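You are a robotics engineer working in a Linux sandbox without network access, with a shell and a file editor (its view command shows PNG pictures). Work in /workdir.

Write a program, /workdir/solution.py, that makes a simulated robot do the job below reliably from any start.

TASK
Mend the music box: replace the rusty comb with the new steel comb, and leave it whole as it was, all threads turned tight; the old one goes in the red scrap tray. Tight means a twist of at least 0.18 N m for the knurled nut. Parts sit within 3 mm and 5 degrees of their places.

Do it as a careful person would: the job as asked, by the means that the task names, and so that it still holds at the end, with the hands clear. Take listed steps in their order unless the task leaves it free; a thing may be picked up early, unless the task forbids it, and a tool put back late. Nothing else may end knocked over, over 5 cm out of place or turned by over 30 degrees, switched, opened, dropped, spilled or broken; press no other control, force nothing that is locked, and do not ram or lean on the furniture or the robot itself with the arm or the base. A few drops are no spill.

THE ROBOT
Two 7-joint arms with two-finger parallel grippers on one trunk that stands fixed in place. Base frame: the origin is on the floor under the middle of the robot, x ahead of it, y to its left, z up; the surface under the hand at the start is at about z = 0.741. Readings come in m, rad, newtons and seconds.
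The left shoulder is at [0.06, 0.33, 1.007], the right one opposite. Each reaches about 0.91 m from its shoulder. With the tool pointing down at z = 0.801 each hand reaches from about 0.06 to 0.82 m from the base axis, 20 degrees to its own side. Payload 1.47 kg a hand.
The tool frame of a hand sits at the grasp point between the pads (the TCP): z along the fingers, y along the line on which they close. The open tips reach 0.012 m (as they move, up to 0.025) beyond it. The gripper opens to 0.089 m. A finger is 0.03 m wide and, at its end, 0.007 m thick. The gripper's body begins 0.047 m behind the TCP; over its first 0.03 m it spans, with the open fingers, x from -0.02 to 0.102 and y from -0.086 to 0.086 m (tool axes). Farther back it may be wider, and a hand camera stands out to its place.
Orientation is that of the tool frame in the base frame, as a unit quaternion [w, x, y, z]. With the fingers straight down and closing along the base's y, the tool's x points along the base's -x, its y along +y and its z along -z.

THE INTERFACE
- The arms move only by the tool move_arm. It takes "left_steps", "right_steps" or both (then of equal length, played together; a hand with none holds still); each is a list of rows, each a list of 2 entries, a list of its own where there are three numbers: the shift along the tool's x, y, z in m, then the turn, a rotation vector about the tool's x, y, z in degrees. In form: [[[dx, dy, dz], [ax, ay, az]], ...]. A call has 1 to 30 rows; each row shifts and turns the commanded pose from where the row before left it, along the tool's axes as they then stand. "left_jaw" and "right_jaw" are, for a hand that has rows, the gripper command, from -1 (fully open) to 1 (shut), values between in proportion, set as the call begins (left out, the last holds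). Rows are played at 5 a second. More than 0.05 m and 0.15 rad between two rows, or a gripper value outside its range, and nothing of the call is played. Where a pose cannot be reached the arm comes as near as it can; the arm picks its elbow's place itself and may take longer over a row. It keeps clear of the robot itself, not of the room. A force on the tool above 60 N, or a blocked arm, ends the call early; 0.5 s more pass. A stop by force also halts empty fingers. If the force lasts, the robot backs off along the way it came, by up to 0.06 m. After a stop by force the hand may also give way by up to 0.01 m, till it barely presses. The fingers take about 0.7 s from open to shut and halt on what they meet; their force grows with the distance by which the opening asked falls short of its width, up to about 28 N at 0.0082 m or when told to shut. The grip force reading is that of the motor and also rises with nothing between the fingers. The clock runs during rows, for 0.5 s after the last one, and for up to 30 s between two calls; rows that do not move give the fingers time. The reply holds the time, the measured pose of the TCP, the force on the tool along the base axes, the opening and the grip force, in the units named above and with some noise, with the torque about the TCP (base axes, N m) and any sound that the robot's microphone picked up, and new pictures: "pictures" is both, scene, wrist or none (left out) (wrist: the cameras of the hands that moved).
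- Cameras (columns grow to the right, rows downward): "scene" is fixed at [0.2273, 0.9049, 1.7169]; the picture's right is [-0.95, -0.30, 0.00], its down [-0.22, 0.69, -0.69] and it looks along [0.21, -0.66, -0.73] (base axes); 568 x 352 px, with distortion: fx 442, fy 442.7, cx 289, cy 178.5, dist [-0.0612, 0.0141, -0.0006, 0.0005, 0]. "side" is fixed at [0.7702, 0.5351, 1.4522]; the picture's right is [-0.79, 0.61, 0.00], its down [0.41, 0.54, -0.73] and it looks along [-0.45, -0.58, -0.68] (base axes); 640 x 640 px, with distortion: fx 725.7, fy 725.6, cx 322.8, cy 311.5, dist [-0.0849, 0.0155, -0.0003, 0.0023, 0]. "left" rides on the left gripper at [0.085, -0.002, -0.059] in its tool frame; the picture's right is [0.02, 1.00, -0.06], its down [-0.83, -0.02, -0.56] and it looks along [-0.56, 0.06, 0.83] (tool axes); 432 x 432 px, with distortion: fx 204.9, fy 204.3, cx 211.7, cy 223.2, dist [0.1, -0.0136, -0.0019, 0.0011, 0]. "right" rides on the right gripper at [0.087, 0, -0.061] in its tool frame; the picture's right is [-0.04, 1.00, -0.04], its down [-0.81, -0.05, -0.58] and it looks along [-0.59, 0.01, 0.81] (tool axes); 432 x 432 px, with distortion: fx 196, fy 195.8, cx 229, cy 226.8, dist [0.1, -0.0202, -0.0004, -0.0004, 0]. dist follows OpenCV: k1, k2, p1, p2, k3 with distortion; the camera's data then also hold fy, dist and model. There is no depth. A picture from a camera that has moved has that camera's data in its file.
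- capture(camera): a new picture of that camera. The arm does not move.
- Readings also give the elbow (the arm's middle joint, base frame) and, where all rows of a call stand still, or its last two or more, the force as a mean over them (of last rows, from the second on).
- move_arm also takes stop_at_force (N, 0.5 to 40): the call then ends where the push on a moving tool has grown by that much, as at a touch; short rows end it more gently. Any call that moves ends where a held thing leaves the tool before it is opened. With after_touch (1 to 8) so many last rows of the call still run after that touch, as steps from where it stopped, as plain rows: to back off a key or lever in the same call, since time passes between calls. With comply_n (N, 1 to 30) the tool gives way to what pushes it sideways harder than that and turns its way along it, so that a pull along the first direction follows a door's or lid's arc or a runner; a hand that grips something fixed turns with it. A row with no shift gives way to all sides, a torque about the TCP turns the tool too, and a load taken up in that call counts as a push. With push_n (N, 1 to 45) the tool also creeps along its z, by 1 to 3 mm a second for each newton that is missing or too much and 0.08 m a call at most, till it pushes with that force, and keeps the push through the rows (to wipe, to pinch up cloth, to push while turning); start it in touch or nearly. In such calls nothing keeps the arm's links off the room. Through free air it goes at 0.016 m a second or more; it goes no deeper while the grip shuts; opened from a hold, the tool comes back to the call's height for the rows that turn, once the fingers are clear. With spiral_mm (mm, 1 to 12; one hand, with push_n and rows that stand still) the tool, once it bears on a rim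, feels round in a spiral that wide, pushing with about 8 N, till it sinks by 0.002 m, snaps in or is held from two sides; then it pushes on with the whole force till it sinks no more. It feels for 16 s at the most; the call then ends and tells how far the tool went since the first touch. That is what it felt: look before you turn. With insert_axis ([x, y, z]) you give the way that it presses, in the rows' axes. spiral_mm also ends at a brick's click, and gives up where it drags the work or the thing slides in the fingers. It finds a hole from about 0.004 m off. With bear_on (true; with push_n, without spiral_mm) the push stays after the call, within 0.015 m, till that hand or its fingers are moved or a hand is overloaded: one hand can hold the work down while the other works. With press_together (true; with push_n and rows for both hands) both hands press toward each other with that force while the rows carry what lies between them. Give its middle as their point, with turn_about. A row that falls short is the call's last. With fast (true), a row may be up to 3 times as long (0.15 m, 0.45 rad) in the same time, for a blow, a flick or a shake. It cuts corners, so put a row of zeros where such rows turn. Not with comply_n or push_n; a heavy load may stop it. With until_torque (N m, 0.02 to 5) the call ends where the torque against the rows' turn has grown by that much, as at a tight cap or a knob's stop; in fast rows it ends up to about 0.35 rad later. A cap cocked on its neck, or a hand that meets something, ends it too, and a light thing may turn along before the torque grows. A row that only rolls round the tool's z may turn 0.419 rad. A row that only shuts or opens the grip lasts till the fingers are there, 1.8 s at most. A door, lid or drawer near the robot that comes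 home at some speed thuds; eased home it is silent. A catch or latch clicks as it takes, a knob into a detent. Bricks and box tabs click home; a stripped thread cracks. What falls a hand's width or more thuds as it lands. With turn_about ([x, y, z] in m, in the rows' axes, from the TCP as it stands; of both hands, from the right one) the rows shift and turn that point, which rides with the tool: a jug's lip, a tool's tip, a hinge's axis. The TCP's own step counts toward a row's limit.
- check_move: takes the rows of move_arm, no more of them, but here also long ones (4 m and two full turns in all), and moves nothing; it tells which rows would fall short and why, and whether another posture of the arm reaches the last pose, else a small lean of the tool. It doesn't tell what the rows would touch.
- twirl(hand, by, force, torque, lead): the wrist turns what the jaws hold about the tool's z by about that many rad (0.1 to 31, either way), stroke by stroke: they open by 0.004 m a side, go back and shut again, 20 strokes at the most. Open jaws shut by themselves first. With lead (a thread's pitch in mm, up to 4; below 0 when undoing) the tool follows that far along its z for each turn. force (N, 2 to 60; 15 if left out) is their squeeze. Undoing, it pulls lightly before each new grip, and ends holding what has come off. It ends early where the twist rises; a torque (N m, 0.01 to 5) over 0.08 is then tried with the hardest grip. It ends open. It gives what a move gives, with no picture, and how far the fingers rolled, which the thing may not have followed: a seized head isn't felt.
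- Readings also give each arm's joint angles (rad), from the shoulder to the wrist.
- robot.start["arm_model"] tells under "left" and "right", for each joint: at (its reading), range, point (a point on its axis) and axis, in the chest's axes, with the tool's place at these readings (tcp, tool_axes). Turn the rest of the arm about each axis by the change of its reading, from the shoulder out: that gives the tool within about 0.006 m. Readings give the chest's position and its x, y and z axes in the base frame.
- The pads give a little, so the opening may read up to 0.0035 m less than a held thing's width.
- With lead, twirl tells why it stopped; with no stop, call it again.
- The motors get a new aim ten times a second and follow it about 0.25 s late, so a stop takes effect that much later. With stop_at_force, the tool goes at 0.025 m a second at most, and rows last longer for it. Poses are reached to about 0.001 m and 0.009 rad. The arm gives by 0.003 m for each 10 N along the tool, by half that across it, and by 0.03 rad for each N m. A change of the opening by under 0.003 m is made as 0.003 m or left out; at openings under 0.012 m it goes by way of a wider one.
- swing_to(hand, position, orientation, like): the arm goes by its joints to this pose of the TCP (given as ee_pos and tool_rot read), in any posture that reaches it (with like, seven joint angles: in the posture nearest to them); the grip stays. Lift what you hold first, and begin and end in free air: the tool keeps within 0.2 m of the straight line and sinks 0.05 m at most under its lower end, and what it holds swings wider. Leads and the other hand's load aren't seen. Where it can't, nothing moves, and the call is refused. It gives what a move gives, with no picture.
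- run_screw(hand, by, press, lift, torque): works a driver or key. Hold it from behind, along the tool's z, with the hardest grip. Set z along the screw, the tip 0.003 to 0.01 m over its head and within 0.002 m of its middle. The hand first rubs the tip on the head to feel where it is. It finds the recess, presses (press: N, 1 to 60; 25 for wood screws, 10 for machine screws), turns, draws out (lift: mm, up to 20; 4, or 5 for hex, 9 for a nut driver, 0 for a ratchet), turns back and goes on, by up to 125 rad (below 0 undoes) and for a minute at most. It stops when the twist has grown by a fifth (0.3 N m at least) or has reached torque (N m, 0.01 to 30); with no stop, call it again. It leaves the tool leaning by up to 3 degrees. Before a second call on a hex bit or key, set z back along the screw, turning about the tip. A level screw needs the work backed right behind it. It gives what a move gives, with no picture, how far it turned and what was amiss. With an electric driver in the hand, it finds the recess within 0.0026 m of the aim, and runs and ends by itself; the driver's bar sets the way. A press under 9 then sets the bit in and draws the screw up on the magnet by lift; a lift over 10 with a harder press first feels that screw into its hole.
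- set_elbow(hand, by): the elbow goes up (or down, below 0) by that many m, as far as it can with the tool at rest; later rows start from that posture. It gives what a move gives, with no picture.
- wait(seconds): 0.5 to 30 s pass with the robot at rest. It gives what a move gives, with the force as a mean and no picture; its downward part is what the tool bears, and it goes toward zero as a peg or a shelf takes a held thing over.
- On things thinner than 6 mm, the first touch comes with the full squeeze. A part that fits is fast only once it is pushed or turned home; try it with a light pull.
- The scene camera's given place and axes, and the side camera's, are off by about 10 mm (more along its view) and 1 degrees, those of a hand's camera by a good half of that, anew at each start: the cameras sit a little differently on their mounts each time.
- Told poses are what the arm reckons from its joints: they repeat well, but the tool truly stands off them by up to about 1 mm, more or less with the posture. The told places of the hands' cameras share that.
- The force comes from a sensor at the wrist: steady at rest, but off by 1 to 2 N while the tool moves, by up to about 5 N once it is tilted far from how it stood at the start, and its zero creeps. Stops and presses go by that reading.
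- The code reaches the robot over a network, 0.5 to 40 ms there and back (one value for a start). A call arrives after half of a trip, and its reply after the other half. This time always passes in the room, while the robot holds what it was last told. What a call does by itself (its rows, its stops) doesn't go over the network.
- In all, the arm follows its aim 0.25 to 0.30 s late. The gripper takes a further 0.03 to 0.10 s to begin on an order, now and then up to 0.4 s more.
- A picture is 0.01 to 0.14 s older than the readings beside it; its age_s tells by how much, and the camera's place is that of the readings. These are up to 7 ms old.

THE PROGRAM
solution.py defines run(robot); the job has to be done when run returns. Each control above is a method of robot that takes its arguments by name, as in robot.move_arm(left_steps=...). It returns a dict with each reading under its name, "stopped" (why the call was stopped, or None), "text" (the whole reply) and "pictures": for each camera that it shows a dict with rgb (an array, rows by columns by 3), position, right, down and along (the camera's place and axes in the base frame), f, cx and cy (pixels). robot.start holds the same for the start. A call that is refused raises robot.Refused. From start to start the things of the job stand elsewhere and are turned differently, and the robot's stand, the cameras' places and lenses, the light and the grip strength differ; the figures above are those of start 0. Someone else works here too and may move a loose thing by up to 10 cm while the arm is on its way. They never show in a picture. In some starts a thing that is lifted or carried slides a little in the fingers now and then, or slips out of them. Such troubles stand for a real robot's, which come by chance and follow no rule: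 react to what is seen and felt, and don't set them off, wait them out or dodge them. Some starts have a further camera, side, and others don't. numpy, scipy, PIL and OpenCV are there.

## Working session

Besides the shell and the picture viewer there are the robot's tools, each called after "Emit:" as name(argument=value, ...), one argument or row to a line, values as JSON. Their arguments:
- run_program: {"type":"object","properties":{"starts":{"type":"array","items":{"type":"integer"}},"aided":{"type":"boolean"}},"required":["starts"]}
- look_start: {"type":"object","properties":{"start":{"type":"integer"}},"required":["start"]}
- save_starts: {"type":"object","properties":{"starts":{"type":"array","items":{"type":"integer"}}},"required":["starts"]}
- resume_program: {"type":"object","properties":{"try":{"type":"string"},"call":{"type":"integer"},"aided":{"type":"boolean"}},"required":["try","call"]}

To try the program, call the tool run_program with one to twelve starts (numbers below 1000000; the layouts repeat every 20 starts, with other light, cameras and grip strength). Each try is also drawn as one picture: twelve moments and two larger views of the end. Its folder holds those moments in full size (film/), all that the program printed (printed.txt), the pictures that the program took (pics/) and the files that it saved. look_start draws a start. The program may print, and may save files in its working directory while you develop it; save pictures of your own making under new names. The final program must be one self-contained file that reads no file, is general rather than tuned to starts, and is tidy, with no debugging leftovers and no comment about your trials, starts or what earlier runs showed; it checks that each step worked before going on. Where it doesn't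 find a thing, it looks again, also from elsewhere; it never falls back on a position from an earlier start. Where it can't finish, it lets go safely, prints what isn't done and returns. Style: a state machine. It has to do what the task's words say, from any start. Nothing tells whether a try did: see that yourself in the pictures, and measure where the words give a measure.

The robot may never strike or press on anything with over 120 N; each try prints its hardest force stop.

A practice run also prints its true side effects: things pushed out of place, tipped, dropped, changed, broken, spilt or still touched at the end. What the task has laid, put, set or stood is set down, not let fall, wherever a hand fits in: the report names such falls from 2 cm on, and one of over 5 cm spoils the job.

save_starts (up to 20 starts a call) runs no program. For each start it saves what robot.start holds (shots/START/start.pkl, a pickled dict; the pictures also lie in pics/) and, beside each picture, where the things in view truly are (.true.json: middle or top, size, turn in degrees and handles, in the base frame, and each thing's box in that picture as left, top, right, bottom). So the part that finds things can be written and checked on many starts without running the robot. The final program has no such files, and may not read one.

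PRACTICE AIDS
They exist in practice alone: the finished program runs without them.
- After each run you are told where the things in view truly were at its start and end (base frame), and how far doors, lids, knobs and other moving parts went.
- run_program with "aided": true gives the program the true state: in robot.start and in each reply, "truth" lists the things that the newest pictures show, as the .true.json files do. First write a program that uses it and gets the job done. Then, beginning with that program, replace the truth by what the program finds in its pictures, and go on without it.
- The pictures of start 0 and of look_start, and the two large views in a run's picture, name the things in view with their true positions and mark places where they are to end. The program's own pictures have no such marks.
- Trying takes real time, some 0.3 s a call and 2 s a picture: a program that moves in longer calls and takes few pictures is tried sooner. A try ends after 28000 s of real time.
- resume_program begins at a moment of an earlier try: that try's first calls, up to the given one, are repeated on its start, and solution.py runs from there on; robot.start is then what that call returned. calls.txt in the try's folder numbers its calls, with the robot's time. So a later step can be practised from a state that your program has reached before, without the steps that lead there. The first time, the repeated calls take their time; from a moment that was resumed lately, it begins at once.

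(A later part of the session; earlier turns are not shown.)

View /workdir/v/a.png

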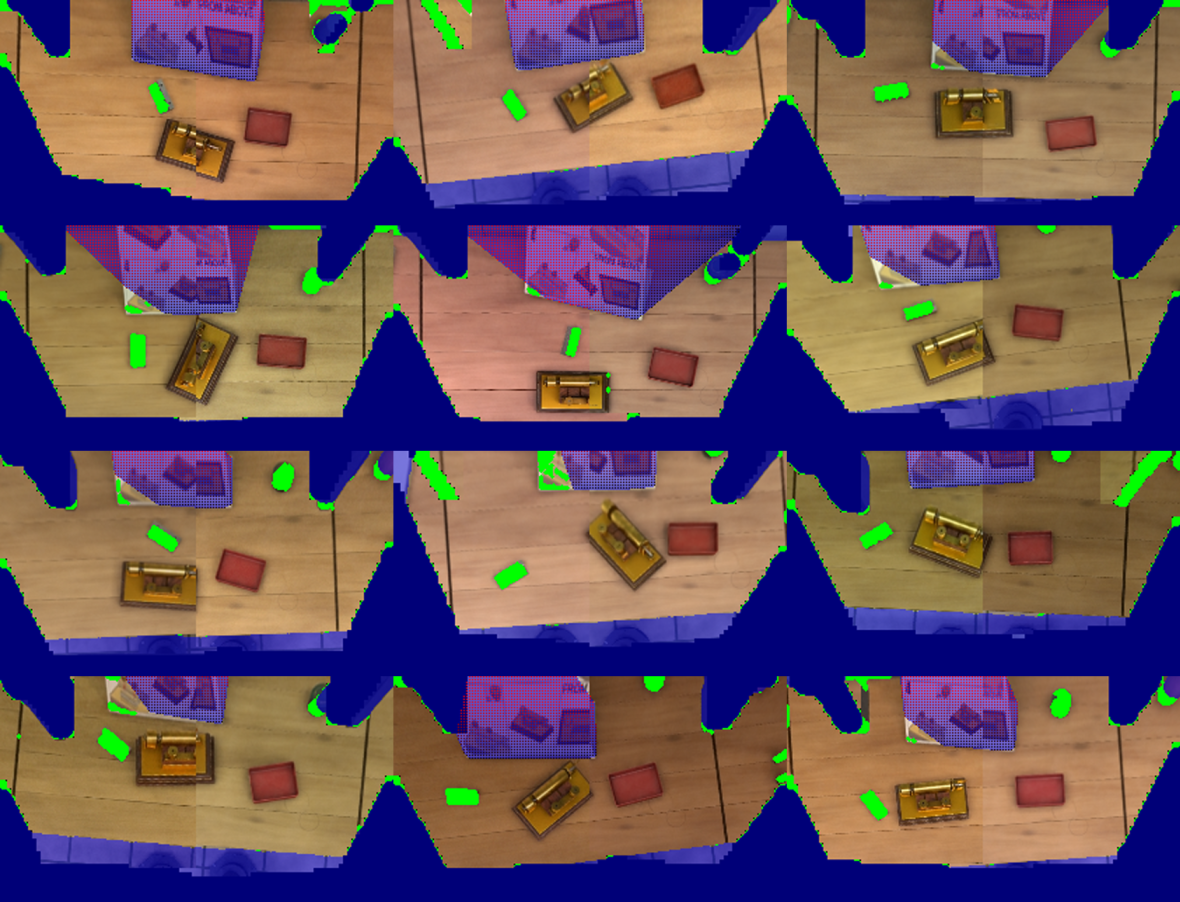

